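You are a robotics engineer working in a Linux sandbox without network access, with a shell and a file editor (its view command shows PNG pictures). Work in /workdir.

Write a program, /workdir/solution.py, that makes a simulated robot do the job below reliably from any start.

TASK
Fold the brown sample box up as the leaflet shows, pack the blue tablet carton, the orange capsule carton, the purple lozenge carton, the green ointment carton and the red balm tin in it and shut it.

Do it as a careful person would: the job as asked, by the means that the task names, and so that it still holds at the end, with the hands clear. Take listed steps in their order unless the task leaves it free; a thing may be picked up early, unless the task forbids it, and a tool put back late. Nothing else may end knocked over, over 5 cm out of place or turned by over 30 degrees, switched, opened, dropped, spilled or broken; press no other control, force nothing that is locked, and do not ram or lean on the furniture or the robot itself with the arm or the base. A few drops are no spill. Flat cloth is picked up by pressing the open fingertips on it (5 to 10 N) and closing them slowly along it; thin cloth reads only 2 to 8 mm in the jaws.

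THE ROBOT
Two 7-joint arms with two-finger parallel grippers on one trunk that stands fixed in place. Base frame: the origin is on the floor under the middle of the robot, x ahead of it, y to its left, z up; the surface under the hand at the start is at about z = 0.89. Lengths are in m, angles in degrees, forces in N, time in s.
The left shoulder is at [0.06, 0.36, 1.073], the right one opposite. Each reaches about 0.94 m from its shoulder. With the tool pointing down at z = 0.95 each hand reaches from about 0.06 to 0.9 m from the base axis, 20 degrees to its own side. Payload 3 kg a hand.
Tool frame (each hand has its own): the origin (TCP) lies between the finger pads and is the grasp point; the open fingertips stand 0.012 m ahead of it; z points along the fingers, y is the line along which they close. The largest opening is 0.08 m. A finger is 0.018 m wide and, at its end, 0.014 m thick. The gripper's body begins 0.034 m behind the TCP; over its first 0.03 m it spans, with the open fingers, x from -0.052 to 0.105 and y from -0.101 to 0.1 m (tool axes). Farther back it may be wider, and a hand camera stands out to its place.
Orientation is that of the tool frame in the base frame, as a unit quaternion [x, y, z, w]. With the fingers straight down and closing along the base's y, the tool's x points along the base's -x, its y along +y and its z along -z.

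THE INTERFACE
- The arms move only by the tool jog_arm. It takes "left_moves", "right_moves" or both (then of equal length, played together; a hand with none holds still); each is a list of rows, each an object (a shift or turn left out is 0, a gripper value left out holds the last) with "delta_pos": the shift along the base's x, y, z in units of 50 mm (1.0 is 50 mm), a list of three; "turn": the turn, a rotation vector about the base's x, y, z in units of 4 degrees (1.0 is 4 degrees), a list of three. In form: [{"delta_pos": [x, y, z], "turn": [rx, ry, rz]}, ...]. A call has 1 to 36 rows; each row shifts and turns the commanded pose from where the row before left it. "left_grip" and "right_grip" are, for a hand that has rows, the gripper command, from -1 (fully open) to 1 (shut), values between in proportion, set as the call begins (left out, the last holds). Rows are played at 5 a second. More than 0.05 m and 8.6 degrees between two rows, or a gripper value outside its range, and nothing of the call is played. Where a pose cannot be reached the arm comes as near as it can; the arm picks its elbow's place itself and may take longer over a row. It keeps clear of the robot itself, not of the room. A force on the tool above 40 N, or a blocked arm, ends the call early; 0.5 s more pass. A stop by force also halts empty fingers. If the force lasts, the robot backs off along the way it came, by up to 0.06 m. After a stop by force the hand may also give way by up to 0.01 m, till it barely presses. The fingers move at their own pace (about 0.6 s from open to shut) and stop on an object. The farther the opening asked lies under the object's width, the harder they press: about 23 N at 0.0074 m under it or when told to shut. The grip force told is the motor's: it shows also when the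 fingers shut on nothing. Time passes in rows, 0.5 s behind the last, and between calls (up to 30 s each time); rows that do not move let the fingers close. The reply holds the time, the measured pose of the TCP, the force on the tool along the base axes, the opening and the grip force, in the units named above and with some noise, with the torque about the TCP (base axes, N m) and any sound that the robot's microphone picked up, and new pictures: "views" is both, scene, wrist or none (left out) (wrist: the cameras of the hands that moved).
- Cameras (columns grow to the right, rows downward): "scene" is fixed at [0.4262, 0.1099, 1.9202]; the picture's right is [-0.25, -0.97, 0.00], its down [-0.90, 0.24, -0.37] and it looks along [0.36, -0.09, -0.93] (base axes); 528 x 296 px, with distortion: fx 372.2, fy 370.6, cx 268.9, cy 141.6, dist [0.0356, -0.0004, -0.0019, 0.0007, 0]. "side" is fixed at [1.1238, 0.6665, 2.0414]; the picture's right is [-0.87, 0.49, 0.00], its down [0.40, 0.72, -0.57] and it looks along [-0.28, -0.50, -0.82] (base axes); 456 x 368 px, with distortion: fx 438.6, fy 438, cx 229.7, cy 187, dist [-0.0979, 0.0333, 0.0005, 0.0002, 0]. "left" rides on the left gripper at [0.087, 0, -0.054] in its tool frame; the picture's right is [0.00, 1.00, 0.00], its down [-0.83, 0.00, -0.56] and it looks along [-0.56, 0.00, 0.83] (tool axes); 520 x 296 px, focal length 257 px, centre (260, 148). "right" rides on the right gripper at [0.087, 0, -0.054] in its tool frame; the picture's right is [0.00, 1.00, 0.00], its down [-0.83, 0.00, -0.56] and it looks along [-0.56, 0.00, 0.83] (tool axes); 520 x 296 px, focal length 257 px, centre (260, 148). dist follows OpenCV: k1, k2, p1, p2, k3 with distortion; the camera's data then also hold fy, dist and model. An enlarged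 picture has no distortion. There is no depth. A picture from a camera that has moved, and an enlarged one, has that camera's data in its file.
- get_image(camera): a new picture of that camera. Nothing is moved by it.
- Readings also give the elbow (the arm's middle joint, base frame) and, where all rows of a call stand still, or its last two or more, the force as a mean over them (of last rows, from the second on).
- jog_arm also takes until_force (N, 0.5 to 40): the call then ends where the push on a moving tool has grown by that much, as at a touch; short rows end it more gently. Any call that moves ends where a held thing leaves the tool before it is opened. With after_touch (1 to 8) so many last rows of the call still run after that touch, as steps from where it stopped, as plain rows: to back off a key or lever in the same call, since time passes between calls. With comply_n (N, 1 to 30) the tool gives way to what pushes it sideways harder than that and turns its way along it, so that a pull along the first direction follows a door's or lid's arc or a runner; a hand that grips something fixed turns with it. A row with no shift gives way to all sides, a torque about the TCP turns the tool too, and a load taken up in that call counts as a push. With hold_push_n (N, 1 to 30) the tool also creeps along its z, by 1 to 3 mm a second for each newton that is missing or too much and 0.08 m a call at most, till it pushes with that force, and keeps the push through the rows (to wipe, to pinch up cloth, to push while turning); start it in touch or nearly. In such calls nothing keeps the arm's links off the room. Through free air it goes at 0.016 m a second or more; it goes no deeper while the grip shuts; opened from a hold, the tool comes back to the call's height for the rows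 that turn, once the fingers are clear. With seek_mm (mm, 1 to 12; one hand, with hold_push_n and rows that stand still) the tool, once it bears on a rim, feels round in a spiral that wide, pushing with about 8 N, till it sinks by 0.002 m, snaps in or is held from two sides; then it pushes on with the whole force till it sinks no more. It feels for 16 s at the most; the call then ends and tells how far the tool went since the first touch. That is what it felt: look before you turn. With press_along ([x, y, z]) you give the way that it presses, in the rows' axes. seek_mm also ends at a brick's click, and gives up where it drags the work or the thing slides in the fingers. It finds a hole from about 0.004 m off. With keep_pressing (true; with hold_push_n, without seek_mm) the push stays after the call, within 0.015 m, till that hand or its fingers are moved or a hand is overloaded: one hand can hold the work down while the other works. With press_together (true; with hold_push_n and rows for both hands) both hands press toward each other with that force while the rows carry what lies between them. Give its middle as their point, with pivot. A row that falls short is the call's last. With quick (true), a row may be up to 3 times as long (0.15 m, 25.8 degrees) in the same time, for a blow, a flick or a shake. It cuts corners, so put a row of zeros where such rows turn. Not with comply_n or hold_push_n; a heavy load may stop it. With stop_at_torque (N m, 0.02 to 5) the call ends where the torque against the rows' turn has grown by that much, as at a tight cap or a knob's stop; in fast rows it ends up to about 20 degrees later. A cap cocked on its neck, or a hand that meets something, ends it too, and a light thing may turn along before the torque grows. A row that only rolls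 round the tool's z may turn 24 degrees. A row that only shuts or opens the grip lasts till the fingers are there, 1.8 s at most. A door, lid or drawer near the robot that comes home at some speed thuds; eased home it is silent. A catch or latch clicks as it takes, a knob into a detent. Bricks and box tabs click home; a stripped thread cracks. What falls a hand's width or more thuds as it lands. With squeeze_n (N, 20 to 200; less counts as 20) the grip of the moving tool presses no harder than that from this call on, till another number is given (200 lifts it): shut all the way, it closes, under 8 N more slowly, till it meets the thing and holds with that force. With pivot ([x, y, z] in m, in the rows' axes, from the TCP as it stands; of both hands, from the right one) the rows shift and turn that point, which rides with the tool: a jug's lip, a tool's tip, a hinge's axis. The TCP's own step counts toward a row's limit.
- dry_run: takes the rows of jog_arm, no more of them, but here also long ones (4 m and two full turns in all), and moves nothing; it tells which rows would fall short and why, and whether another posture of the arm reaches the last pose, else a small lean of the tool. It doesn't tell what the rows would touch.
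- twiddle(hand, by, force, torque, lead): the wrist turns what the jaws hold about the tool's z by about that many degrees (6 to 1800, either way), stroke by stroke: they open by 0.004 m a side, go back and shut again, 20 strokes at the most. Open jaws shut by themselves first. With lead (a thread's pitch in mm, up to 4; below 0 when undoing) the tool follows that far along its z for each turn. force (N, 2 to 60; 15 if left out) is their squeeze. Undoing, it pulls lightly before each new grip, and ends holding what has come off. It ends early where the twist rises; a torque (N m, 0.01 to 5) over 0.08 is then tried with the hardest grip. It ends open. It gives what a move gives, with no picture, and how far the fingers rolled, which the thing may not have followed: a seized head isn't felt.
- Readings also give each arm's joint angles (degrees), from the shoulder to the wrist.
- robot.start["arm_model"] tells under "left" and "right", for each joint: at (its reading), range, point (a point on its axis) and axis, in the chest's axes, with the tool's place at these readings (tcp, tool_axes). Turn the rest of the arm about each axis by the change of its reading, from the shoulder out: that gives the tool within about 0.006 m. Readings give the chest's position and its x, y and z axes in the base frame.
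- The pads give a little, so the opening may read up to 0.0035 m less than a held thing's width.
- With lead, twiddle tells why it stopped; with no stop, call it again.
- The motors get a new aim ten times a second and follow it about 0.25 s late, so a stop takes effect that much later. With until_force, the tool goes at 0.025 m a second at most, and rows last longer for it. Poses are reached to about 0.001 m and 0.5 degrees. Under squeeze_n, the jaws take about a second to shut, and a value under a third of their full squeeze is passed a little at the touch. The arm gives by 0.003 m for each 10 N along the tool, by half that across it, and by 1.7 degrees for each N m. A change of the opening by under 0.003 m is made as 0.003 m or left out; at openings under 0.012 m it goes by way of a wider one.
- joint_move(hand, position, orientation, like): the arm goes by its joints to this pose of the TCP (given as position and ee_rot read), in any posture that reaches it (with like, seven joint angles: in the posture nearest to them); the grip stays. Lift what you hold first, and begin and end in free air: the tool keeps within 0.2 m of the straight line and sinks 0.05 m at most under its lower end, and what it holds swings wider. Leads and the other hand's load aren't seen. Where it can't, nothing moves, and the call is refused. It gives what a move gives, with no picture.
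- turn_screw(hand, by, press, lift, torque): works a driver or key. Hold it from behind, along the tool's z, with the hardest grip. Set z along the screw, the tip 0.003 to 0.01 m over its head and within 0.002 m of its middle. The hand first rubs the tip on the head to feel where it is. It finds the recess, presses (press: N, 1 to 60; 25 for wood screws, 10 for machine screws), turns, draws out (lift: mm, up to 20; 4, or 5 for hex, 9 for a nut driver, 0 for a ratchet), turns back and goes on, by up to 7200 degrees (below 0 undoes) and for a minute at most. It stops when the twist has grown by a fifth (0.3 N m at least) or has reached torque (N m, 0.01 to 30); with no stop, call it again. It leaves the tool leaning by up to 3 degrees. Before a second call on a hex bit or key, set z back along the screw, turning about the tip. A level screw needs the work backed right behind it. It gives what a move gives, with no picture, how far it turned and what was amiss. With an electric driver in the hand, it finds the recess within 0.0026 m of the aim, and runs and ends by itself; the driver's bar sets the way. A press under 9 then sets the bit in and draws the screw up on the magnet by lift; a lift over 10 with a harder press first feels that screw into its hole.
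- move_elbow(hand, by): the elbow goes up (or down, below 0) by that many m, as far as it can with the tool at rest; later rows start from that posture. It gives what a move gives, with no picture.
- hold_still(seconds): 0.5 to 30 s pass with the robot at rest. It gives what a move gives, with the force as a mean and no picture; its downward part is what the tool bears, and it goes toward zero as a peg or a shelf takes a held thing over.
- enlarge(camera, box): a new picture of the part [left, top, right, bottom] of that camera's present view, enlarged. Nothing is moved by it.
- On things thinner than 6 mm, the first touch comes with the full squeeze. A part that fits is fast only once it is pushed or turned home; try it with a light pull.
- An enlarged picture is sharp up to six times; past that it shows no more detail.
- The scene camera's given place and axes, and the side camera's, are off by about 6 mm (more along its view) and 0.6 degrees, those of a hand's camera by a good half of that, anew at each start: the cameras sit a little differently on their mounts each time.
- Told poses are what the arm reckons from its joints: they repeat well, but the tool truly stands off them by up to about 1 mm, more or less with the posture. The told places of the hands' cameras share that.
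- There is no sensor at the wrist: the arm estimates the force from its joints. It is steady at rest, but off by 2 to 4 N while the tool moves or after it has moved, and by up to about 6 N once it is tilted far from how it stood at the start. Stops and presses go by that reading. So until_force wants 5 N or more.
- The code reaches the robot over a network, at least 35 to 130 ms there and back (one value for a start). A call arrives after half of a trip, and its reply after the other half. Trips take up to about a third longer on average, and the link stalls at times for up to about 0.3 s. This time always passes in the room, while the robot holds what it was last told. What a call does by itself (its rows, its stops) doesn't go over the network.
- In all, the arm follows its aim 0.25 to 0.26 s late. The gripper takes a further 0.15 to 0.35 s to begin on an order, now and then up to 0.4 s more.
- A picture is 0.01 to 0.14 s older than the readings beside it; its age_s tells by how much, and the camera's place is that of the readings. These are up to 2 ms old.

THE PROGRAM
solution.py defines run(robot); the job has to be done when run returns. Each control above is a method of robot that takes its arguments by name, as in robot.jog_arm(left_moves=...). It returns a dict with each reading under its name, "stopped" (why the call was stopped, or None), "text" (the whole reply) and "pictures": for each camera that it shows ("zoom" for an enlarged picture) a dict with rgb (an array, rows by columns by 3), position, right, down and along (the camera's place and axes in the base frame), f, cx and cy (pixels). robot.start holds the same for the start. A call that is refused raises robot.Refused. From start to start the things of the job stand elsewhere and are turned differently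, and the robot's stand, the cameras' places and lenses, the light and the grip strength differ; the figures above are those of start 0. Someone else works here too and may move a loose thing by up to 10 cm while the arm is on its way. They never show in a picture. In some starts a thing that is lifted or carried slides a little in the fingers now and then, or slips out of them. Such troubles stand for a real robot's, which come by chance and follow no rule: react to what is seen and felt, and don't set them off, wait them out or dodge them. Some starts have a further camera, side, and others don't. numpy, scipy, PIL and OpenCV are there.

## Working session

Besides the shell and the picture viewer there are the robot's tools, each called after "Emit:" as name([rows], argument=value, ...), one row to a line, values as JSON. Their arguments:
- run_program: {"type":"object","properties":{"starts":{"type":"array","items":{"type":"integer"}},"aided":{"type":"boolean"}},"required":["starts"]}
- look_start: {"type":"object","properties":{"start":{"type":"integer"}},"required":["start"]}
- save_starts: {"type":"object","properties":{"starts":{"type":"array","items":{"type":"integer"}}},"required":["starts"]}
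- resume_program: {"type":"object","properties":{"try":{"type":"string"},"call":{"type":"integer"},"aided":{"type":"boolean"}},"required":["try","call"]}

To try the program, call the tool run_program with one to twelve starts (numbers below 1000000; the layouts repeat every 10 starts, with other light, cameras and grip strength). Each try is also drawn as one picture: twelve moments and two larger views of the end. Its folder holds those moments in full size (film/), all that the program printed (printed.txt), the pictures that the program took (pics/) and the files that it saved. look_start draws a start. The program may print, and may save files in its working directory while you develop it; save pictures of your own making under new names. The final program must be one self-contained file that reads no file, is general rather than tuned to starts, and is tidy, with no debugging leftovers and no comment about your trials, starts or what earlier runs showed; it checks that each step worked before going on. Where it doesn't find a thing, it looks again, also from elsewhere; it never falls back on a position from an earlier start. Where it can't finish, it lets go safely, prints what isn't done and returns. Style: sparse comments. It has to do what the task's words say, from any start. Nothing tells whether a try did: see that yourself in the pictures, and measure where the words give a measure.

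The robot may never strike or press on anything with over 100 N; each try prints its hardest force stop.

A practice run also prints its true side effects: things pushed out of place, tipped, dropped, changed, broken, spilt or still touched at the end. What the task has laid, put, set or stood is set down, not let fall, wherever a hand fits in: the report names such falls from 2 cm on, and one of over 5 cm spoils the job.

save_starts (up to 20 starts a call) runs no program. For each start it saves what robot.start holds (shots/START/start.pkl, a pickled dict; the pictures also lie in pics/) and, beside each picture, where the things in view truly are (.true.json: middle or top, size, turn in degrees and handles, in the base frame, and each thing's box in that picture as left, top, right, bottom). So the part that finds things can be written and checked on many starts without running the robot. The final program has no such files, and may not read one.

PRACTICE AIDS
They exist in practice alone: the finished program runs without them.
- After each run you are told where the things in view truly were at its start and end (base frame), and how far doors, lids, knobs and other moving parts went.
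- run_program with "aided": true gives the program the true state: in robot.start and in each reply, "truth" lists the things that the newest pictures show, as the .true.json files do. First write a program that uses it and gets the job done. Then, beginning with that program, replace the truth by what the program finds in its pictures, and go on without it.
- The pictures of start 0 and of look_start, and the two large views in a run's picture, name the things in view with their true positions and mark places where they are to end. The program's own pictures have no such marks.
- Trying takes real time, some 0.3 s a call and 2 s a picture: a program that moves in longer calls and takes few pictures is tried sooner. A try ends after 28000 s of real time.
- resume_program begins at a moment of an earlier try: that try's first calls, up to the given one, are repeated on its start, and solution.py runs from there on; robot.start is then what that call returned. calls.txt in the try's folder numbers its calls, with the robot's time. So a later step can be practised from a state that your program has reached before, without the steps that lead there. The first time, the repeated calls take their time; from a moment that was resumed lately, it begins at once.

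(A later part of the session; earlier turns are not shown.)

```bash
cd /workdir; cat src/10_rig.py src/50_fold.py
```

```text
"""Fold the sample box, pack the five samples and shut it.

Box frame (mm): origin on the table under the middle of the base, v toward the
lid, u along the lid's hinge (away from the robot), w up.
"""
import copy
import itertools
import re
from contextlib import suppress

import cv2
import numpy as np
from scipy import ndimage, optimize
from scipy.spatial.transform import Rotation

TABLE = 0.89
HANDS = ('left', 'right')
SIDE = {'left': 1, 'right': -1}
U, V, W = np.eye(3)
REACH = 0.712
POSTURE = [0, 5, -5, 114, 59, 80, 61]


class Trouble(Exception):
    pass


class Slipped(Trouble):
    pass


class OutOfReach(Trouble):
    pass


def sin(a):
    return np.sin(np.radians(a))


def cos(a):
    return np.cos(np.radians(a))


def unit(v):
    v = np.asarray(v, float)
    return v / np.linalg.norm(v)


def turn(axis, angle):
    return Rotation.from_rotvec(unit(axis) * np.radians(angle)).as_matrix()


def aim(z, x):
    """Tool axes with the fingers along z and the camera toward x."""
    z = unit(z)
    x = unit(x - z * (z @ x))
    return np.column_stack([x, np.cross(z, x), z])


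def other(hand):
    return 'left' if hand == 'right' else 'right'


def outward(hand, p):
    """The level direction from the hand's shoulder to p."""
    return unit([p[0] - 0.06, p[1] - 0.36 * SIDE[hand], 0])


class Place:
    """A frame that lies on the table."""

    def __init__(self, x, y, yaw):
        self.origin = np.array([x, y, TABLE])
        self.yaw = yaw
        self.axes = turn(W, yaw)

    def point(self, p):
        return self.origin + np.asarray(p, float) @ self.axes.T / 1000

    def local(self, p):
        return (np.asarray(p) - self.origin) @ self.axes * 1000

    def near(self, place, distance, angle):
        return np.linalg.norm(place.origin - self.origin) * 1000 < distance and abs(place.yaw - self.yaw) < angle

    def tip(self, p, R):
        """The tool pose that puts the middle of the fingertips at p."""
        return self.point(p - 12 * R[:, 2]), self.axes @ R


class Rig:
    """The two arms, moved along lists of poses."""

    def __init__(self, robot):
        self.robot = robot
        self.state = robot.start
        self.clicks = 0
        self.goal = {h: self.pose(h) for h in HANDS}

    def pose(self, hand):
        return (np.array(self.state[hand + '_position']),
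                Rotation.from_quat(self.state[hand + '_ee_rot']).as_matrix())

    def force(self, hand):
        return np.array(self.state[hand + '_contact_force'])

    def opening(self, hand):
        return self.state[hand + '_opening'] * 1000

    def stretch(self, hand, pose):
        """How far the wrist is from the shoulder at that pose."""
        p, R = pose
        start = self.robot.start
        arm = (p - 0.207 * R[:, 2] - start['chest position'] - start['arm_model'][hand]['point'][0]) @ R
        return np.hypot(np.hypot(*arm[:2]) - 0.088, arm[2])

    def within_reach(self, hand, pose):
        p, R = pose
        return p - outward(hand, p) * 1.1 * max(self.stretch(hand, pose) - REACH, 0), R

    def steps(self, hand, path, step, swing):
        p, R = self.goal[hand]
        poses = []
        for q, Q in path:
            spin = Rotation.from_matrix(Q @ R.T).as_rotvec()
            n = int(np.ceil(max(np.linalg.norm(q - p) * 1000 / step, np.degrees(np.linalg.norm(spin)) / swing, 1e-6)))
            poses += [(p + (q - p) * f, Rotation.from_rotvec(spin * f).as_matrix() @ R)
                      for f in np.arange(1, n + 1) / n]
            p, R = q, Q
        return poses

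    def rows(self, hand, poses):
        return [{'delta_pos': ((q - p) / 0.05).tolist(),
                 'turn': (Rotation.from_matrix(Q @ R.T).as_rotvec(degrees=True) / 4).tolist()}
                for (p, R), (q, Q) in zip([self.goal[hand]] + poses, poses)]

    def go(self, paths, grips=None, step=40, swing=8, holding=False, **options):
        """Play the paths together. Openings and steps are in mm. Tells whether a touch ended it."""
        for h, gap in (grips or {}).items():
            options[h + '_grip'] = float(np.clip(1 - gap / 40, -1, 1))
        todo = {h: self.steps(h, path, step, swing) for h, path in paths.items()}
        while any(todo.values()):
            count = min(36, max(map(len, todo.values())))
            part = {h: (poses + paths[h][-1:] * count)[:count] for h, poses in todo.items()}
            self.state = self.robot.jog_arm(**{h + '_moves': self.rows(h, p) for h, p in part.items()}, **options)
            self.clicks += ' '.join(re.findall(r'heard:.*', self.state['text'])).count('click')
            stopped = self.state['stopped']
            if not stopped and 'out of reach' not in self.state['text']:
                self.goal.update({h: p[-1] for h, p in part.items()})
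                todo = {h: poses[count:] for h, poses in todo.items()}
                continue
            self.sync(*HANDS)
            if not stopped:
                raise OutOfReach('the arm does not reach that far')
            if 'as was asked' in stopped:
                return True
            if 'left the tool' not in stopped:
                raise Trouble(stopped)
            if holding:
                raise Slipped(stopped)
            row = re.search(r'row (\d+)', stopped)
            done = int(row.group(1)) - 1 if row else count - 1
            todo = {h: self.steps(h, poses[done:] or paths[h][-1:], step, swing) for h, poses in todo.items()}
        return False

    def move(self, hand, path, gap=None, **options):
        return self.go({hand: path}, None if gap is None else {hand: gap}, **options)

    def grip(self, hand, gap, force=200):
        self.move(hand, [self.goal[hand]], gap, squeeze_n=force)
        return self.opening(hand)

    def wait(self, seconds):
        self.state = self.robot.hold_still(seconds=seconds)

    def sync(self, *hands):
        self.goal.update({h: self.pose(h) for h in hands})

    def shifted(self, hand, by):
        p, R = self.goal[hand]
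        return p + np.asarray(by) / 1000, R

    def route(self, hand, pose, clear):
        """Up to the height `clear`, across, and down; the wrist turns the way that its joint allows."""
        def split(R):
            axis = np.cross(-W, R[:, 2])
            lean = axis / max(np.linalg.norm(axis), 1e-9) * np.arccos(np.clip(-R[2, 2], -1, 1))
            x = Rotation.from_rotvec(-lean).apply(R[:, 0])
            return lean, (np.degrees(np.arctan2(-SIDE[hand] * x[1], x[0])) - 65) % 360 + 65

        (p, R), (q, Q) = self.goal[hand], pose
        (lean0, twist0), (lean1, twist1) = split(R), split(Q)
        a = np.array([*p[:2], max(p[2], TABLE + clear / 1000)])
        b = np.array([*q[:2], max(q[2], TABLE + clear / 1000)])
        n = int(max(np.linalg.norm(b - a) / 0.038,
                    (abs(twist1 - twist0) + np.degrees(np.linalg.norm(lean1 - lean0))) / 7.8)) + 1
        path = [(a, R)]
        for f in np.linspace(0, 1, n + 1)[1:]:
            twist = twist0 + (twist1 - twist0) * f
            upright = aim(-W, np.array([cos(twist), -SIDE[hand] * sin(twist), 0]))
            path.append((a + (b - a) * f, Rotation.from_rotvec(lean0 + (lean1 - lean0) * f).as_matrix() @ upright))
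        return [self.within_reach(hand, pose) for pose in path + [pose]]

    def travel(self, poses, grips=None, clear=100):
        """Through free air, at one height or at one for each hand."""
        self.go({h: self.route(h, pose, clear[h] if isinstance(clear, dict) else clear) for h, pose in poses.items()}, grips)
        self.sync(*poses)

    def park(self, poses, clear):
        """Travel with open hands, and undo the drift that the wrist's turns leave in the arms' posture."""
        astray = []
        try:
            self.travel(poses, dict.fromkeys(poses, 80), clear)
        except OutOfReach:
            for hand, pose in poses.items():
                try:
                    self.travel({hand: pose}, None, clear)
                except OutOfReach:
                    astray.append(hand)
        for hand, (p, R) in poses.items():
            if hand in astray or max(abs(np.subtract(self.state[hand + '_joint angles'], POSTURE)[:5:2])) > 25:
                with suppress(self.robot.Refused):
                    self.state = self.robot.joint_move(hand=hand, position=p.tolist(), like=POSTURE,
                                                       orientation=Rotation.from_matrix(R).as_quat().tolist())
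                self.sync(hand)



# ------------------------------------------------------------------ folding

WORK = Place(0.62, 0.04, 0)
LID_WORK = Place(0.625, -0.08, 0)


def lid_axes(angle):
    """The lid's hinge, its direction and its outward normal when it has been pushed up by that angle."""
    back = min(angle * 0.92, 90)
    hinge = HALF_V * V + 1.5 * W + WALL * (cos(back) * V + sin(back) * W)
    return hinge, cos(angle) * V + sin(angle) * W, sin(angle) * V - cos(angle) * W


class Folding(Looking):
    def pressing(self, hand, pose, depth):
        """The pose pushed into the table; the arm gives outward under load, which is offset here."""
        p, R = pose
        return p - (W * depth + outward(hand, p) * 0.15 * max(depth, 0)) / 1000, R

    def press(self, hand, pose_at, force):
        """Press with about that force. Gives the depth that it took."""
        rig = self.rig
        rig.move(hand, [pose_at(-6)], step=20)
        free = rig.force(hand)[2]
        rig.move(hand, [pose_at(9)], step=5)
        depth = np.clip(9 * force / max(rig.force(hand)[2] - free, 1), 9, 16)
        rig.move(hand, [pose_at(depth)], step=5)
        return depth

    def hold(self, spot, hand, pose, gap):
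        """Bring the hand to its pose and pin the card down with the other one's fingertips."""
        helper, (u, v, R) = other(hand), spot

        def pinning(depth):
            return self.pressing(helper, self.box.tip(np.array([u, v, 2 + 9 * abs(R[2, 0])]), R), depth)

        waiting = np.maximum(pose[0], [-1, -1, TABLE + 0.1]), pose[1]
        self.approach({hand: waiting, helper: pinning(-40)}, {hand: gap, helper: 70})
        self.press(helper, pinning, 21)
        self.rig.move(hand, [pose])

    def let_go(self, hand):
        self.rig.move(hand, [self.rig.shifted(hand, 12 * W)], step=8)
        self.rig.move(hand, [self.rig.shifted(hand, 25 * W - 60 * self.rig.goal[hand][1][:, 2])])

    def pinch(self, hand, thickness):
        if abs(self.rig.grip(hand, 0) - thickness) > 0.4 * thickness + 0.6:
            raise Trouble('the wall is not between the fingers')

    def release(self, hand):
        self.rig.grip(hand, 30)
        self.rig.move(hand, [self.rig.shifted(hand, 60 * W)], step=20)

    def slide(self, place):
        """Slide the box there by a wall that stands."""
        if self.box.angles['front'] > 70:
            held, thickness = (np.array([0, -70.5, 25]), aim(-W, -U)), 9.3
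        else:
            held, thickness = (np.array([-HALF_U, -10, 25]), aim(-W, -V)), 2.7
        self.approach({'right': self.box.tip(held[0] + 45 * W, held[1])}, {'right': 38}, self.clearance())
        self.rig.move('right', [self.box.tip(*held)], step=20)
        self.pinch('right', thickness)
        self.rig.move('right', [place.tip(*held)], step=11, swing=2)
        self.box = self.box.at(place)
        self.release('right')

    def bring(self, place):
        self.repeat(lambda: self.slide(place), lambda: self.box.near(place, 25, 8))

    def fold_panel(self, name, hand, at, camera, over, spot):
        """Lift a flat panel by its edge, fold it over to the angle `over` and let the crease set."""
        rig, box = self.rig, self.box
        _, out, distance, _ = box.PANELS[name]
        length = WALL if 'side' in name else 40
        hinge = out * distance + at * abs(np.cross(out, W))
        heel_at = length + 4 - 80

        def rolled(roll):
            return aim(sin(roll) * out - cos(roll) * W, camera)

        def across(roll):
            return cos(roll) * out + sin(roll) * W

        def heel(roll, gap, depth):
            mid = hinge + out * heel_at + W * (3 + max(0, 12 * sin(roll))) + across(roll) * gap / 2
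            return self.pressing(hand, box.tip(mid, rolled(roll + 0.5 * (depth > 5))), depth)

        def toe(s, w, roll=-3):
            return box.tip(hinge + out * s + W * w - across(roll) * 40, rolled(roll))

        def face(angle, r):
            return np.array([r * cos(angle) + 1.5 * sin(angle), 1.5 + r * sin(angle) - 1.5 * cos(angle)])

        def span(angle):
            roll = 0
            for _ in range(12):
                d = face(angle, length) - [heel_at, 3 + max(0, 12 * sin(roll))]
                roll = np.degrees(np.arctan2(d[1], d[0])) - 0.25
            return roll, np.linalg.norm(d)

        passes = (7, 4.2, 37), (15, 10, 82)
        if box.angles[name] > 18:
            self.hold(spot, hand, toe(length + 7, length + 12), 80)
            passes = passes[1:]
        else:
            # One finger presses inside the crease, the other grips the cut edge, and the hand rolls.
            self.hold(spot, hand, heel(-1.8, 80, -30), 80)
            press = self.press(hand, lambda depth: heel(-1.8, 80, depth), 18)
            rig.move(hand, [heel(-1.8, 74, press)], 62, squeeze_n=20)
            gap = rig.grip(hand, 62, 20) + 1
            error = (box.local(rig.pose(hand)[0]) - hinge) @ out + gap / 2 - length
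            if gap < 64.5 or abs(error) > 6:
                raise Trouble(f'the edge of the {name} is not where it was seen')
            felt = hinge + out * error
            hinge, heel_at = hinge + out * (heel_at + 37 + gap / 2 - length), length - gap
            roll, gap = span(25)
            rig.move(hand, [heel(*span(a), press) for a in range(5, 26, 5)], gap - 7)
            rig.move(hand, [heel(roll, gap, 4), heel(roll, gap, -4)], step=6)
            rig.move(hand, [heel(roll, 76, -4)] * 2, 80)
            hinge = felt
            rig.sync(hand)
        # The edge now stands clear of the table, and the pad carries it on round.
        for start, below, stop in passes:
            rig.move(hand, [toe(length + 7, 14), toe(length + 6, face(start, length)[1] - below)], step=12)
            rig.move(hand, [toe(*face(a, length) - [3, below]) for a in np.arange(start, stop + 1, 5)], step=5)
        rig.move(hand, [toe(*face(a, length - 12)) for a in np.linspace(90, over, 10)], step=5)
        rig.wait(10)
        rig.move(hand, [toe(*face(a, length - 12)) for a in np.linspace(over, 80, 6)]
                 + [toe(length / 2, length - 10), toe(length / 2, length + 25)], step=15)
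        box.angles[name] = 0.61 * over - 6
        self.let_go(other(hand))

    def crease(self, name, least, *how):
        self.repeat(lambda: self.fold_panel(name, *how), lambda: self.box.angles[name] > least, name)

    def fold_sides(self):
        self.crease('near side', 70, 'right', 12, -V, 148, (25, 108, leaning('left', 25, -1)))
        self.bring(WORK)
        self.crease('far side', 70, 'left', -12, V, 148, (-25, -108, leaning('right', 25, -1)))

    def turn_ears(self, hand, ears):
        rig, box, end = self.rig, self.box, SIDE[hand]

        def swung(ear, angle, w=22):
            side = -1 if 'near' in ear else 1
            along = cos(angle) * end * V - sin(angle) * side * U
            return box.tip(np.array([side * HALF_U, end * 70.5, w]) + 41 * along, aim(-W, along))

        ears = [ear for ear in ears if box.angles[ear] < 75]
        self.hold((0, -end * 163 + 11, leaning(other(hand), 45)), hand, swung(ears[0], 0, 80), 44)
        for ear in ears:
            start = np.clip(box.angles[ear], 0, 50)
            rig.travel({hand: swung(ear, start)}, {hand: 44 if start < 5 else 60}, clear=80)
            self.pinch(hand, 2.7)
            box.angles[ear] = max(start, 25)
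            rig.move(hand, [swung(ear, a) for a in np.linspace(start, 144, 20)[1:]])
            rig.wait(10)
            if rig.opening(hand) < 1.2:
                raise Trouble(f'the {ear} slipped out')
            rig.move(hand, [swung(ear, a) for a in np.linspace(144, 85, 9)[1:]])
            rig.grip(hand, 20)
            box.angles[ear] = 85
            rig.move(hand, [rig.shifted(hand, 55 * W)], step=20)
        self.let_go(other(hand))

    def fold_ears(self):
        for hand, end in (('left', 'back'), ('right', 'front')):
            ears = f'near {end} ear', f'far {end} ear'
            self.bring(WORK)
            self.repeat(lambda: self.turn_ears(hand, ears), lambda: min(self.box.angles[ear] for ear in ears) > 75, *ears)

    def roll_front_wall(self):
        """Tip the box to get a finger under the front wall, roll that over the ears and pinch it home."""
        self.bring(WORK)
        rig, box = self.rig, self.box
        held = aim(-sin(20) * V - cos(20) * W, V)

        def holding(pitch, depth=0):
            R = turn(U, -pitch)
            p = R @ np.array([-HALF_U, 20 - HALF_V, 27]) + HALF_V * V
            return self.pressing('left', box.tip(p, R @ held), depth)

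        def low(v):
            return box.tip(np.array([-77, v, 9]), leaning('right', 50))

        def outside(u, wall, top, inner, r):
            p, angle = np.array([u, -HALF_V, 1.5]), 0
            for bend, length in ((wall, WALL), (top, 7), (inner, r)):
                angle += bend
                p = p + length * (sin(angle) * W - cos(angle) * V)
            return p, -sin(angle) * V - cos(angle) * W

        def pushing(angle, off=0):
            past = max(angle - 90, 0)
            p, back = outside(-77, angle - past, 0.75 * past, 0.25 * past, 33)
            R = leaning('right', 50)
            return box.tip(p + back * (1.5 + off + 9 * abs(back @ R[:, 0])), R)

        def astride(inner_pad):
            return box.tip(np.asarray(inner_pad) - 23 * V, aim(-W, -U))

        def nudging(wall, top, inner, off=0):
            p, back = outside(48, wall, top, inner, 38)
            return astride(p + back * (1.5 + off) - 14 * V)

        def propping(wall, tilt, gap, off=0):
            """The outer fingertip behind the wall, the inner one raised over its rolled edge."""
            p, back = outside(48, wall, 0, 0, -16)
            R = aim(sin(tilt) * V - cos(tilt) * W, -U)
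            return box.tip(p + 3 * back - off * V + gap / 2 * (cos(tilt) * V + sin(tilt) * W), R)

        self.approach({'left': holding(0, -42), 'right': low(-200)}, {'left': 36, 'right': 0}, clear=80)
        rig.move('left', [holding(0)], step=20)
        self.pinch('left', 2.7)
        if box.angles['front'] < 25:
            rig.move('left', [holding(a) for a in (3, 6, 9)])
            rig.move('right', [low(-164)], step=10)
            rig.go({'left': [holding(a) for a in (6, 3, 0)], 'right': [pushing(a) for a in (13, 17, 22)]})
        rig.move('left', [holding(0, 8)], step=4)
        if box.angles['inner'] < 25:
            rig.move('right', [pushing(a) for a in range(25, 201, 5)])
            box.angles.update(front=50, top=54, inner=5)
            rig.wait(6)
            rig.move('right', [pushing(a) for a in np.linspace(200, 80, 9)[1:]] + [pushing(80, 35)])
            rig.travel({'right': nudging(45, 45, 8, 12)}, {'right': 46}, clear=120)
            rig.move('right', [nudging(a, 50, 8) for a in range(45, 91, 5)], step=6)
            rig.move('right', [nudging(90, 65, 10), astride([48, -41, 52])], step=4)
        else:
            rig.travel({'right': propping(45, 35, 64, 16)}, {'right': 64}, clear=120)
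            rig.move('right', [propping(a, 35, 64) for a in range(45, 91, 5)], step=6)
            rig.move('right', [propping(90, 35, 41)] * 2 + [propping(90, a, 41) for a in range(30, -1, -5)], 41)
        box.angles.update(front=51, top=56, inner=52)
        self.lock_tabs()
        box.angles.update(front=90, top=90, inner=90)
        rig.move('left', [holding(0)], step=4)
        rig.go({h: [rig.goal[h]] for h in HANDS}, dict.fromkeys(HANDS, 30), squeeze_n=200)
        rig.go({h: [rig.shifted(h, 70 * W)] for h in HANDS}, step=20)

    def lock_tabs(self):
        """Swing the inner wall down between the fingers, then push it into the slots with a light grip."""
        rig = self.rig

        def astride(gap, w):
            return self.box.tip(np.array([48, gap / 2 - 77 + 1.5 * (gap < 12), w]), aim(-W, -U))

        rig.move('right', [astride(41, 32)], 41, step=4, squeeze_n=200)
        rig.clicks = 0
        for gap, w in ((40, 24), (36, 16), (33, 10.5), (29, 7), (23, 7)):
            rig.move('right', [astride(gap, w)] * 2, gap)
        for push in (14, 16, 18):
            rig.move('right', [astride(16, 7)] * 2, 16, squeeze_n=200)
            rig.move('right', [astride(10, 7)] * 2, 0)
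            rig.grip('right', 0, 20)
            rig.move('right', [astride(10, 7 - push)] * 2, step=2)
            rig.move('right', [astride(10, 6)], step=5)
            if rig.clicks >= 2:
                return
        raise Trouble('the tabs did not click into their slots')

    def seat_front_wall(self):
        def above(depth):
            return self.pressing('right', self.box.tip(np.array([0, -64, 50]), aim(-W, -V)), depth)

        self.box.angles.update(front=90, top=90, inner=90)
        self.approach({'right': above(-20)}, {'right': 70}, clear=80)
        self.rig.move('right', [above(-4), above(15)], step=4)
        self.rig.wait(1)
        self.rig.move('right', [above(-5), above(-40)], step=10)
        self.slide(LID_WORK)

    def fold_front_wall(self):
        def stands():
            return self.box.angles['front'] > 70

        self.repeat(lambda: self.seat_front_wall() if stands() else self.roll_front_wall(),
                    lambda: stands() and self.box.near(LID_WORK, 25, 8), 'front')

    def wall_grip(self, pitch=0, depth=0):
        """The right hand astride the front wall, with the box tipped toward it."""
        R = turn(U, pitch)
        return self.pressing('right', self.box.tip(R @ np.array([-45, 5, 25]) - 75.5 * V, R @ aim(-W, -U)), depth)

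    def hold_wall(self, pose, gap):
        """Bring the left hand to its pose and take the front wall with the right one."""
        self.approach({'right': self.wall_grip(0, -45), 'left': pose}, {'right': 36, 'left': gap}, self.clearance())
        self.rig.move('right', [self.wall_grip()], step=20)
        self.pinch('right', 9.3)

    def push_lid_up(self, place, seconds, fully):
        """Get a finger behind the lid and push it up; if `fully`, on till the back wall meets the sides."""
        rig, box = self.rig, self.box
        length, first = 138 if box.angles['flap'] > 25 else 177, max(box.lid() - 5, 16)

        def low(out):
            return box.tip(np.array([-45, 121 + length + out, 10]), leaning('left', 50))

        def behind(angle, down=0):
            """At the lid's edge, or that share of the way down to its hinge."""
            hinge, along, out = lid_axes(angle)
            R = leaning('left', 50 + 12 * down)
            inset = np.interp(angle, (13, 45), (6, 23))
            if angle < 40:
                return box.tip(hinge - 45 * U + length * along + 1.5 * out - 9 * R[:, 0] + inset * R[:, 2], R)
            return box.tip(hinge - 45 * U + (length - inset) * (1 - down) * along + out * (1.5 + 9 * abs(out @ R[:, 0])), R)

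        if first > 16:
            p, R = behind(first)
            self.hold_wall((p + 0.05 * box.axes[:, 1], R), 0)
        else:
            # Tipping the box lifts the lid's edge off the table.
            self.hold_wall(low(46), 0)
            rig.move('right', [self.wall_grip(a) for a in (2, 4, 6)])
            rig.move('left', [low(-5)], step=10)
            rig.go({'right': [self.wall_grip(a) for a in (4, 2, 0)], 'left': [behind(a) for a in (9, 11, 13)]})
        sliding = [behind(100, down) for down in np.linspace(0, 1, 15)] * fully
        rig.move('right', [self.wall_grip(0, 6)], step=3)
        rig.move('left', [behind(a) for a in np.arange(100, first, -3)[::-1]] + sliding, step=12)
        rig.wait(seconds)
        rig.move('left', sliding[::-2] + [behind(a) for a in range(96, 39, -4)])
        box.angles.update(back=49 if fully else 40, lid=max(box.angles['lid'], 9))
        rig.move('left', [rig.shifted('left', 70 * V)])
        rig.travel({'left': (np.array([0.55, 0.4, 1.12]), leaning('left', 30))}, clear=130)
        rig.move('right', [self.wall_grip()], step=3)
        self.box = box.at(place)
        rig.move('right', [self.wall_grip()], step=10, swing=2)
        self.release('right')

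    def press_lid_back(self):
        rig, box = self.rig, self.box

        def against(angle, off=0):
            hinge, along, out = lid_axes(angle)
            return box.tip(hinge + (45 + angle) * along - (1.5 + off + 9 * sin(angle)) * out, leaning('left', 0))

        self.hold_wall(against(box.lid(), 25), 70)
        rig.move('right', [self.wall_grip(0, 6)], step=3)
        rig.move('left', [against(a) for a in np.linspace(box.lid(), 4, 12)], step=10)
        rig.move('left', [against(0, -2)], step=2)
        rig.wait(12)
        box.angles.update(back=3, lid=1)
        rig.move('left', [against(0, 70)], step=10)
        rig.move('right', [self.wall_grip()], step=3)
        self.release('right')

    def fold_back_wall(self):
        self.repeat(lambda: self.push_lid_up(LID_WORK, 1, True), lambda: self.box.lid() > 30, 'back', 'lid')

    def fold_lid(self):
        """The flap and the wings need the table behind them, so the lid is laid back for them."""
        self.repeat(self.press_lid_back, lambda: self.box.lid() < 14, 'back', 'lid')
        self.bring(LID_WORK)
        self.crease('flap', 40, 'left', 45, U, 100, (-60, 195, aim(U - W, U)))
        for name, u in (('near wing', 25), ('far wing', -25)):
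            self.bring(LID_WORK)
            self.crease(name, 84, 'left', 223, V, 157, (u, 140, leaning('right', 25, -1)))
        self.bring(LID_WORK)
        self.repeat(lambda: self.push_lid_up(WORK, 7, False), lambda: self.box.lid() > 42, 'back', 'lid')

    def tuck_lid_in(self):
        """The left hand cups the lid and backs the box while the right one tucks the flap in."""
        rig, box, R = self.rig, self.box, leaning('right', 62)

        def ahead(v, w):
            """The right fingertips in front of the box, with their upper edge at v, w."""
            return box.tip(np.array([0, v, w]) - 9 * R[:, 0], R)

        def pinning(depth):
            return self.pressing('right', ahead(-70.5 + 18 * cos(62), 50 + 18 * sin(62)), depth)

        def cupping(angle, back=0):
            """One finger on the lid; late in the swing the other one holds the back wall upright."""
            tilt = np.interp(angle, (132, 155, 165, 180), (55, 33, 27, 17))
            forward = sin(tilt) * W - cos(tilt) * V
            hinge, along, out = lid_axes(angle)
            # Sliding down the lid any later would drag the back wall away, and the wings would meet the ears.
            p = hinge + np.interp(angle, (75, 93), (115, 68)) * along
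            p = p + out * (1.5 + 7 * abs(out @ forward)) - 43 * forward
            heel = (p - 36 * forward) @ V - HALF_V - 1.5
            p = p - along * np.interp(angle, (124, 132), (0, heel)) / min(along @ V, -0.5)
            return box.tip(p + back * V, aim(-sin(tilt) * V - cos(tilt) * W, -U))

        def tucking(lid, flap, give):
            hinge, along, _ = lid_axes(lid)
            _, down, out = lid_axes(lid + flap)
            p = hinge + (138 - give) * along + 1.5 * out
            p = p + 40 * down + 11 * R[:, 0] if lid + flap < 242 else p + 29 * down
            return ahead(*p[1:])

        self.approach({'right': ahead(-110, 90), 'left': cupping(52, back=45)}, {'right': 50, 'left': 72}, clear=130)
        rig.move('right', [pinning(-20)], step=20)
        self.press('right', pinning, 15)
        rig.move('left', [cupping(a) for a in range(51, 151, 3)], step=12)
        box.angles.update(back=50, lid=30)
        rig.wait(5)
        if rig.force('right')[2] < 8:
            raise Trouble('the box slid away under the lid')
        rig.move('right', [pinning(-6)], step=4)
        rig.move('right', [ahead(-110, 78), tucking(156, 53, -20)], step=12)
        rig.move('left', [cupping(a) for a in range(152, 159, 2)])
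        for flap, give in ((53, 0), (55, 4), (65, 5), (75, 5), (85, 5), (95, 5), (105, 5), (110, 5)):
            rig.move('right', [tucking(156.5, flap, give)], step=3)
        rig.go({'left': [cupping(a) for a in (160, 162, 164)],
                'right': [tucking(157.5, 110, 5), tucking(158.5, 109, 5), tucking(159.5, 108, 5)]})
        for a in (167, 170, 173):
            rig.move('left', [cupping(a)], step=2)
        for _ in range(3):
            rig.move('right', [rig.shifted('right', -5 * V)], step=2)
        rig.move('right', [ahead(-130, 80)], step=8)
        rig.move('left', [cupping(a) for a in (177, 180)], step=3)
        rig.wait(10)
        box.angles.update(back=88, lid=92, flap=88)
        rig.grip('left', 80)
        self.let_go('left')

    def close_lid(self):
        """A lid that lies low would be met at its edge and buckle, so it is pushed up first."""
        self.box.angles['flap'] = 52
        if self.box.lid() < 70:
            self.push_lid_up(WORK, 7, True)
            self.look('back', 'lid')
        if self.box.lid() < 49:
            raise Trouble('the lid does not stay up')
        self.bring(WORK)
        self.tuck_lid_in()

    def shut_lid(self):
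        self.repeat(self.close_lid, lambda: self.box.lid() > 174, 'back', 'lid', 'flap')
```

```bash
cd /workdir; cat src/20_sight.py src/40_look.py
```

```text
# ------------------------------------------------------------------ pictures

# Middle hue, its tolerance and the least saturation.
COLOURS = {'brown': (35, 19, 0.14), 'blue': (220, 20, 0.10), 'orange': (23, 8.5, 0.19),
           'purple': (265, 22, 0.09), 'green': (138, 35, 0.08), 'red': (3, 12, 0.17)}


def contours(mask, gap):
    mask = cv2.morphologyEx(mask.astype(np.uint8), cv2.MORPH_CLOSE, cv2.getStructuringElement(cv2.MORPH_ELLIPSE, (gap, gap)))
    return cv2.findContours(mask, cv2.RETR_EXTERNAL, cv2.CHAIN_APPROX_NONE)[0]


def solid(mask):
    return cv2.drawContours(np.zeros(mask.shape, np.uint8), contours(mask, 9), -1, 1, -1)


def edge_distance(mask):
    """Pixels to the mask's edge, below 0 inside."""
    return cv2.distanceTransform(1 - mask, cv2.DIST_L2, 5) - cv2.distanceTransform(mask, cv2.DIST_L2, 5) + mask - 0.5


def read(image, pixels, outside=0):
    return ndimage.map_coordinates(image, pixels.T[::-1], order=1, cval=outside, output=float)


def prism(outline, low, high, first=0):
    """Corners and faces (top, bottom, then the sides) of an upright prism."""
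    outline = np.array(outline, float)
    if cv2.contourArea(outline.astype(np.float32), True) < 0:
        outline = outline[::-1]
    n = len(outline)
    corners = np.array([[*p, w] for w in (high, low) for p in outline])
    faces = [range(n), range(2 * n - 1, n - 1, -1)] + [(i, i + n, (i + 1) % n + n, (i + 1) % n) for i in range(n)]
    return corners, [np.array(face) + first for face in faces]


class Camera:
    """A hand's camera, with its white balance and the error of its mount (mm and degrees)."""

    def __init__(self):
        self.white = None
        self.error = np.zeros(6)

    def balanced(self, rgb):
        if self.white is None:
            pixels = rgb[::3, ::3].reshape(-1, 3) + 1.0
            pixels = pixels[pixels.sum(1) > 0.5 * np.percentile(pixels.sum(1), 90)]
            tint = pixels / pixels.mean(1, keepdims=True)
            warmth = tint[:, 0] - tint[:, 2]
            self.white = np.median(tint[warmth < np.percentile(warmth, 10) + 0.1], 0)
        return (rgb / self.white / 255).astype(np.float32)


class View:
    """A picture from a hand's camera, at twice its size."""

    def __init__(self, camera, picture, opening):
        self.camera = camera
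        self.position = np.array(picture['position'])
        self.axes = np.column_stack([picture[k] for k in ('right', 'down', 'along')])
        self.f, self.centre = 2 * picture['f'], 2 * np.array([picture['cx'], picture['cy']]) - 0.5
        self.image = cv2.GaussianBlur(cv2.resize(camera.balanced(picture['rgb']), None, fx=2, fy=2), (0, 0), 1.2)
        self.hue, saturation, self.value = cv2.split(cv2.cvtColor(self.image, cv2.COLOR_RGB2HSV))
        self.saturation = saturation * self.value / (self.value + 0.15)
        rows, columns = np.indices(self.hue.shape)
        self.valid = np.zeros(self.hue.shape, np.uint8)
        self.valid[6:-6, 6:-6] = ((rows < 420) | (abs(columns - self.centre[0]) < 2.3 * opening - 28))[6:-6, 6:-6]

    def mask(self, colour, strictness=1):
        hue, tolerance, least = COLOURS[colour]
        return solid((abs((self.hue - hue + 180) % 360 - 180) < tolerance) & (self.saturation > least * strictness))

    def past(self, box):
        """The same view, less the part where the three standing walls hide the inside of the box."""
        view = copy.copy(self)
        if box.walled():
            corners, faces = prism([(-92, 74), (-92, -63), (92, -63), (92, 74)], 20, 49)
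            view.valid = self.valid & ~draw(faces[2:5], self.project(box.point(corners)), self.valid.shape)
        return view

    def frame(self, error=None):
        error = self.camera.error if error is None else error
        return self.position + self.axes @ error[:3] / 1000, self.axes @ Rotation.from_rotvec(error[3:], degrees=True).as_matrix()

    def project(self, points, error=None):
        position, axes = self.frame(error)
        d = (points - position) @ axes
        return self.centre + self.f * d[:, :2] / np.maximum(d[:, 2:], 0.01)

    def on_plane(self, pixels, height):
        position, axes = self.frame()
        rays = np.column_stack([(pixels - self.centre) / self.f, np.ones(len(pixels))]) @ axes.T
        return position + rays * (TABLE + height / 1000 - position[2]) / np.minimum(rays[:, 2:], -0.05)


def facing(faces, pixels):
    return [face for face in faces if cv2.contourArea(pixels[face].astype(np.float32), True) < 0]


def draw(faces, pixels, shape):
    mask = np.zeros(shape, np.uint8)
    for face in facing(faces, pixels):
        cv2.fillPoly(mask, [np.round(pixels[face] * 8).astype(np.int32)], 1, shift=3)
    return solid(mask)


def outline(faces, pixels, view):
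    """Points on the model's silhouette, as weights of its corners, and how far off its edge each is."""
    edges = np.array(sorted({tuple(sorted(edge)) for face in facing(faces, pixels) for edge in zip(face, np.roll(face, 1))}))
    counts = np.minimum(np.linalg.norm(pixels[edges[:, 0]] - pixels[edges[:, 1]], axis=1) // 8, 150).astype(int)
    a, b = np.repeat(edges, counts, 0).T
    f = np.concatenate([(np.arange(n) + 0.5) / n for n in counts])
    points = pixels[a] + (pixels[b] - pixels[a]) * f[:, None]
    depth = read(edge_distance(draw(faces, pixels, view.valid.shape)), points)
    keep = np.flatnonzero((depth > -2) & (read(view.valid, points) > 0.99))
    weights = np.zeros((len(keep), len(pixels)))
    weights[range(len(keep)), a[keep]] = 1 - f[keep]
    weights[range(len(keep)), b[keep]] = f[keep]
    return weights, depth[keep]


def fit(views, masks, faces, project, guess, spread, scales=(24, 16, 10, 6, 4, 3, 2, 2)):
    """Lay a model's silhouette on the masks' edges. Gives its parameters and the misses in pixels."""
    distances = [edge_distance(mask) for mask in masks]
    guess, spread = np.append(guess, 0.0), np.append(spread, 1.0)
    free, p = np.flatnonzero(spread), guess.copy()

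    def misses(q):
        return np.concatenate([read(distance, weights @ pixels, 99) - depth - q[-1] for distance, pixels, (weights, depth)
                               in zip(distances, project(q[:-1]), outlines)])

    for scale in scales:
        outlines = [outline(faces, pixels, view) for view, pixels in zip(views, project(p[:-1]))]
        for _ in range(2):
            miss = misses(p)
            steps = np.diag(spread)[free] * 0.02
            slope = np.array([misses(p + step) - miss for step in steps]) / 0.02
            weight = 0.25 / (1 + (miss / scale) ** 2) ** 2 * (abs(slope).max(0, initial=0) < 1000)
            p[free] -= spread[free] * np.linalg.solve((slope * weight) @ slope.T + np.eye(len(free)),
                                                      (slope * weight) @ miss + (p - guess)[free] / spread[free])
    return p[:-1], misses(p)


def agreement(miss):
    return np.sum(abs(miss) < 3) / max(len(miss), 20)


# ------------------------------------------------------------------ the box

HALF_U, HALF_V, WALL = 96.5, 74.0, 47.0


def blank():
    """Each panel's parent, its outward direction and distance to its hinge, and its outline when flat."""
    def mirrored(*half):
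        return list(half) + [(-u, v) for u, v in half[::-1]]

    panels = {'base': (None, V, 0, mirrored((96.5, -74), (96.5, 74))),
              'front': ('base', -V, 74, mirrored((96.5, -74), (96.5, -121))),
              'top': ('front', -V, 121, mirrored((94.3, -121), (94.3, -128))),
              'inner': ('top', -V, 128, mirrored((92, -128), (92, -172), (69, -172), (67, -175), (36, -175), (34, -172))),
              'back': ('base', V, 74, mirrored((96.5, 74), (96.5, 121))),
              'lid': ('back', V, 121, mirrored((92.9, 121), (92.9, 259))),
              'flap': ('lid', V, 259, mirrored((87.4, 259), (75.4, 298)))}
    side = (96.5, -70.5), (143, -70.5), (143, 70.5), (96.5, 70.5)
    wing = (92, 125), (104, 132), (115, 142.7), (125, 158.8), (130.8, 170.6), (130.8, 237.3), (92, 252.8)
    for s, name in ((-1, 'near'), (1, 'far')):
        panels[name + ' side'] = 'base', s * U, 96.5, [(s * u, v) for u, v in side]
        panels[name + ' wing'] = 'lid', s * U, 92, [(s * u, v) for u, v in wing]
        for e, end, tip in ((-1, 'front', 129.7), (1, 'back', 125)):
            ear = (99, 70.5), (141.2, 70.5), (141.2, tip - 19.7), (131.4, tip), (99, tip)
            panels[f'{name} {end} ear'] = name + ' side', e * V, 70.5, [(s * u, e * v) for u, v in ear]
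    return panels


class Box(Place):
    """Where the box lies and how far each panel is folded."""

    PANELS = blank()
    FLAT, FACES = {}, []
    for name, panel in PANELS.items():
        FLAT[name], faces = prism(panel[3], 0, 3, sum(map(len, FLAT.values())))
        FACES += faces

    def __init__(self, x, y, yaw, angles=()):
        super().__init__(x, y, yaw)
        self.angles = {**dict.fromkeys(self.PANELS, 0.0), **dict(angles)}

    def at(self, place):
        return Box(*place.origin[:2], place.yaw, self.angles)

    def lid(self):
        return self.angles['back'] + self.angles['lid']

    def walled(self):
        return self.angles['front'] > 0

    def holds(self, place):
        return self.walled() and all(abs(self.local(place.origin)[:2]) < (HALF_U, HALF_V))

    def hides(self, points, eye):
        """Which points lie behind one of the three standing walls; all in the box frame."""
        def zone(p):
            u, v = abs(p[..., 0]), p[..., 1]
            return np.where(v > HALF_V, 0, 1 * ((u < 98) & (v > -76)) + ((u < 95) & (v > -66)))

        above = points + (eye - points) * np.maximum(49 - points[..., 2:], 0) / (eye[2] - points[..., 2:])
        return (zone(points) != zone(above)) & self.walled()

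    def edges(self):
        corners = Box(*self.origin[:2], self.yaw, {**self.angles, 'front': 90 * self.walled()}).corners()
        return np.vstack([np.linspace(corners[face], corners[np.roll(face, 1)], 30).reshape(-1, 3) for face in self.FACES])

    def corners(self):
        frames = {None: (np.eye(3), np.zeros(3))}
        for name, (parent, out, distance, _) in self.PANELS.items():
            R, shift = frames[parent]
            tilt = np.outer(W, out) - np.outer(out, W)
            Q = np.eye(3) + sin(self.angles[name]) * tilt + (1 - cos(self.angles[name])) * tilt @ tilt
            hinge = distance * out + 1.5 * W
            frames[name] = R @ Q, shift + R @ (hinge - Q @ hinge)
        return self.point(np.vstack([flat @ frames[name][0].T + frames[name][1] for name, flat in self.FLAT.items()]))

    def searched(self, views, reach=0.14):
        """The best match on a coarse map of the table, within reach of this place."""
        cell, half, n = 0.005, 66, 66 + int(reach / 0.005)
        grid = np.array([(x, y, 0) for y in range(-n, n + 1) for x in range(-n, n + 1)]) * cell + self.origin
        maps = [read((2.0 * view.mask('brown') - 1) * view.valid, view.project(grid)).reshape(2 * n + 1, -1).astype(np.float32)
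                for view in views]
        found = []
        for yaw in self.yaw + np.arange(-44, 45, 4):
            corners, score = Box(*self.origin[:2], yaw, self.angles).corners(), 0
            for view, seen in zip(views, maps):
                shadow = (view.on_plane(view.project(corners), 0) - self.origin)[:, :2] / cell + half
                stencil = np.zeros((2 * half + 1,) * 2, np.float32)
                for face in self.FACES:
                    cv2.fillPoly(stencil, [np.round(shadow[face]).astype(np.int32)], 1)
                score = score + cv2.matchTemplate(seen, stencil, cv2.TM_CCORR)
            _, best, _, where = cv2.minMaxLoc(score)
            found.append((best, *(self.origin[:2] + (np.array(where) - n + half) * cell), yaw))
        return Box(*max(found)[1:], self.angles)

    def fitted(self, views, hinges=(), cameras=()):
        """The place, those hinges and those cameras' errors, refined. Also gives the share of the edge that agrees."""
        def unpack(p):
            return Box(*p[:3], {**self.angles, **dict(zip(hinges, p[3:]))}), dict(zip(cameras, p[3 + len(hinges):].reshape(-1, 6)))

        def project(p):
            box, errors = unpack(p)
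            corners = box.corners()
            return [view.project(corners, errors.get(view.camera)) for view in views]

        p, miss = fit(views, [view.mask('brown') for view in views], self.FACES, project,
                      [*self.origin[:2], self.yaw, *(self.angles[name] for name in hinges)] + [0] * 6 * len(cameras),
                      [0.02, 0.02, 5] + [4] * len(hinges) + [3, 3, 5, 0.4, 0.4, 0.4] * len(cameras))
        box, errors = unpack(p)
        for camera, error in errors.items():
            camera.error = error
        return box, agreement(miss)

    def scanned(self, views, hinge):
        """With that hinge at the angle that explains the pictures best, or left as it is if they don't tell."""
        masks = [view.mask('brown') for view in views]

        def wrong(box):
            corners = box.corners()
            return sum(np.count_nonzero((draw(self.FACES, view.project(corners), mask.shape) ^ mask) & view.valid)
                       for view, mask in zip(views, masks))

        others = [Box(*self.origin[:2], self.yaw, {**self.angles, hinge: angle}) for angle in range(0, 121, 8)]
        return min([self] + others, key=lambda box: wrong(box) + 150 * (box is not self))

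    def overhang(self, view):
        """For points along the expected silhouette, how many mm of card lie beyond them."""
        corners = self.corners()
        pixels = view.project(corners)
        weights, _ = outline(self.FACES, pixels, view)
        depth = (weights @ corners - view.position) @ view.axes[:, 2]
        return -read(edge_distance(view.mask('brown')), weights @ pixels) * depth * 1000 / view.f


# ------------------------------------------------------------------ looking

TRIES = 7
SHIFTS = 0 * U, 0 * U, 40 * U + 70 * V, -20 * U - 70 * V
FARTHEST = {'left': 1.1, 'right': 0.92}
SEARCH = {'left': [(0.93, 0.22), (0.75, 0.48), (0.78, 0.2), (0.8, 0.0), (0.93, 0.4)],
          'right': [(0.73, -0.32), (0.66, -0.3), (0.7, -0.05), (0.85, -0.25), (0.72, -0.5)]}


def leaning(hand, lean, camera=1):
    """Fingers tilted toward the box from the hand's own side, closing along u, camera on top (1) or below (-1)."""
    return aim(-SIDE[hand] * sin(lean) * V - cos(lean) * W, -SIDE[hand] * camera * V)


class Looking:
    """Keeps track of the box and the samples with the hands' cameras."""

    def __init__(self, robot):
        self.rig = Rig(robot)
        self.cameras = {hand: Camera() for hand in HANDS}
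        self.box = Box(0.68, 0, 0)
        self.views = []

    def view(self, hand):
        return View(self.cameras[hand], self.rig.robot.get_image(camera=hand)['pictures'][hand], self.rig.opening(hand))

    def views_from(self, poses):
        with suppress(OutOfReach):
            self.rig.travel(poses, dict.fromkeys(poses, 80), self.clearance(160))
        return [self.view(hand) for hand in poses]

    def clearance(self, least=100):
        """Heights to travel at; only the left hand has the lid in its way."""
        return {'left': max((self.box.corners()[:, 2].max() - TABLE) * 1000 + 55, least), 'right': least}

    def settle(self, box, hinges):
        folded = [name for name, angle in box.angles.items() if angle > 0 or name in hinges]
        for _ in range(2 if hinges else 1):
            for hinge in hinges:
                box = box.scanned(self.views, hinge)
            box, agreed = box.fitted(self.views, folded)
        return agreed, box

    def survey(self, shift):
        self.rig.park({h: (np.minimum(self.box.point(shift + [0, 62 + 260 * SIDE[h], 230]), [0.74, 1, 2]), leaning(h, 58))
                       for h in HANDS}, self.clearance(160))
        self.views = [self.view(hand) for hand in HANDS]

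    def look(self, *hinges):
        """Find the box from both its ends, and how far those hinges are folded."""
        for shift in SHIFTS:
            before = self.box
            self.survey(shift)
            agreed, box = self.settle(before, hinges)
            if agreed < 0.85:
                agreed, box = max((agreed, box), self.settle(before.searched(self.views).fitted(self.views)[0], hinges),
                                  key=lambda found: found[0])
            if agreed > 0.55:
                self.box = box
            if agreed > 0.7 and box.near(before, 60, 25):
                return
        raise Trouble('the box is not to be seen in any shape that I know')

    def calibrate(self):
        """Work out how the cameras sit on their mounts, from four pictures of the flat blank."""
        for shift in SHIFTS:
            self.survey(shift)
            self.box, _ = self.box.searched(self.views).fitted(self.views)
            close = self.views_from({h: (np.minimum(self.box.point([-20, 62 + 170 * SIDE[h], 170]), [0.7, 1, 2]),
                                         aim(-W, -U)) for h in HANDS})
            self.box, agreed = self.box.fitted(self.views + close, cameras=list(self.cameras.values()))
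            if agreed > 0.8:
                return
            for camera in self.cameras.values():
                camera.error = np.zeros(6)
        raise Trouble('the flat box is not to be seen')

    def confirm(self, *hands):
        for beyond in (self.box.overhang(self.view(hand)) for hand in hands):
            if np.sum(beyond > 7) > 18 + 0.2 * len(beyond) or np.sum(abs(beyond) < 7) < 0.15 * len(beyond) - 3:
                raise Trouble('the box is not where it was')

    def approach(self, poses, grips, clear=100):
        self.rig.travel(poses, grips, clear)
        self.confirm(*poses)

    def sight(self, item, views, where=lambda place: True):
        """Tells whether the sample shows in those views, and notes its place."""
        found = [(score, place) for view in views for score, place in item.sightings(view.past(self.box))
                 if score > 0.5 and where(place) and place.origin[0] < FARTHEST[item.hand]]
        if not found:
            return False
        # In the box, a neighbour's white stripe can pass for its own.
        packed = item.place and self.box.holds(item.place)
        _, place = max(found, key=lambda found: found[0] + (0.15 if packed and found[1].near(item.place, 8, 360) else 0))
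        level = 3 if self.box.holds(place) else 2 if item.place and not place.near(item.place, 25, 360) else item.level
        item.lay(place, level)
        item.seen, item.upset = True, False
        return True

    def find(self, item):
        for x, y in ([item.place.origin[:2]] if item.place else []) + SEARCH[item.hand]:
            pose = np.array([np.clip(x - 0.14, 0.45, 0.78), y, TABLE + 0.235]), aim(sin(10) * U - cos(10) * W, -U)
            views = self.views_from({item.hand: pose})
            if self.sight(item, views):
                return views
        raise Trouble(f'the {item.name} is not to be seen')

    def inspect(self, item):
        """Look at a sample from three sides, since it may lie tilted or turned over."""
        for _ in range(3):
            before, views = item.place, []
            over = Place(np.clip(before.origin[0], 0.5, 0.78), before.origin[1], 0)
            height = self.clearance(215)[item.hand] - 75
            for yaw in (0, 120, 240):
                views += self.views_from({item.hand: over.tip(height * W, aim(-W, turn(W, yaw * SIDE[item.hand]) @ U))})
            score, *pose = item.posed(views, self.box)
            if score > 0.08:
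                item.settle(self.box, *pose)
            else:
                self.find(item)
            if item.place.near(before, 70 if score > 0.08 else 20, 360):
                item.seen = True
                return
        raise Trouble(f'the {item.name} is not where it seems to be')

    def back_off(self):
        """Set down what is held, open what is pinched and draw both hands back the way that their fingers point."""
        rig = self.rig
        for hand in HANDS:
            height = (rig.goal[hand][0][2] - TABLE) * 1000
            if 15 < rig.opening(hand) < 60 and rig.state[hand + '_grip_force'] > 12 and height > 30:
                with suppress(Trouble):
                    rig.move(hand, [rig.shifted(hand, (20 - height) * W)], step=5, until_force=7, holding=True)
            for _ in range(3):
                with suppress(Trouble):
                    if rig.opening(hand) > 1.5:
                        rig.move(hand, [rig.shifted(hand, 2 * W)] * 4, rig.opening(hand) + 10)
                    if rig.goal[hand][0][2] < TABLE + 0.2:
                        rig.move(hand, [rig.shifted(hand, 4 * W - 10 * rig.goal[hand][1][:, 2]),
                                        rig.shifted(hand, 15 * W - 70 * rig.goal[hand][1][:, 2])], step=10)
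                    break

    def repeat(self, step, done, *hinges):
        """Do the step and look, until it has worked."""
        for _ in range(TRIES):
            if done():
                return
            try:
                step()
            except Trouble as trouble:
                print('Trying again:', trouble)
                self.back_off()
            self.look(*hinges)
        if not done():
            raise Trouble(f'it did not work in {TRIES} tries')
```

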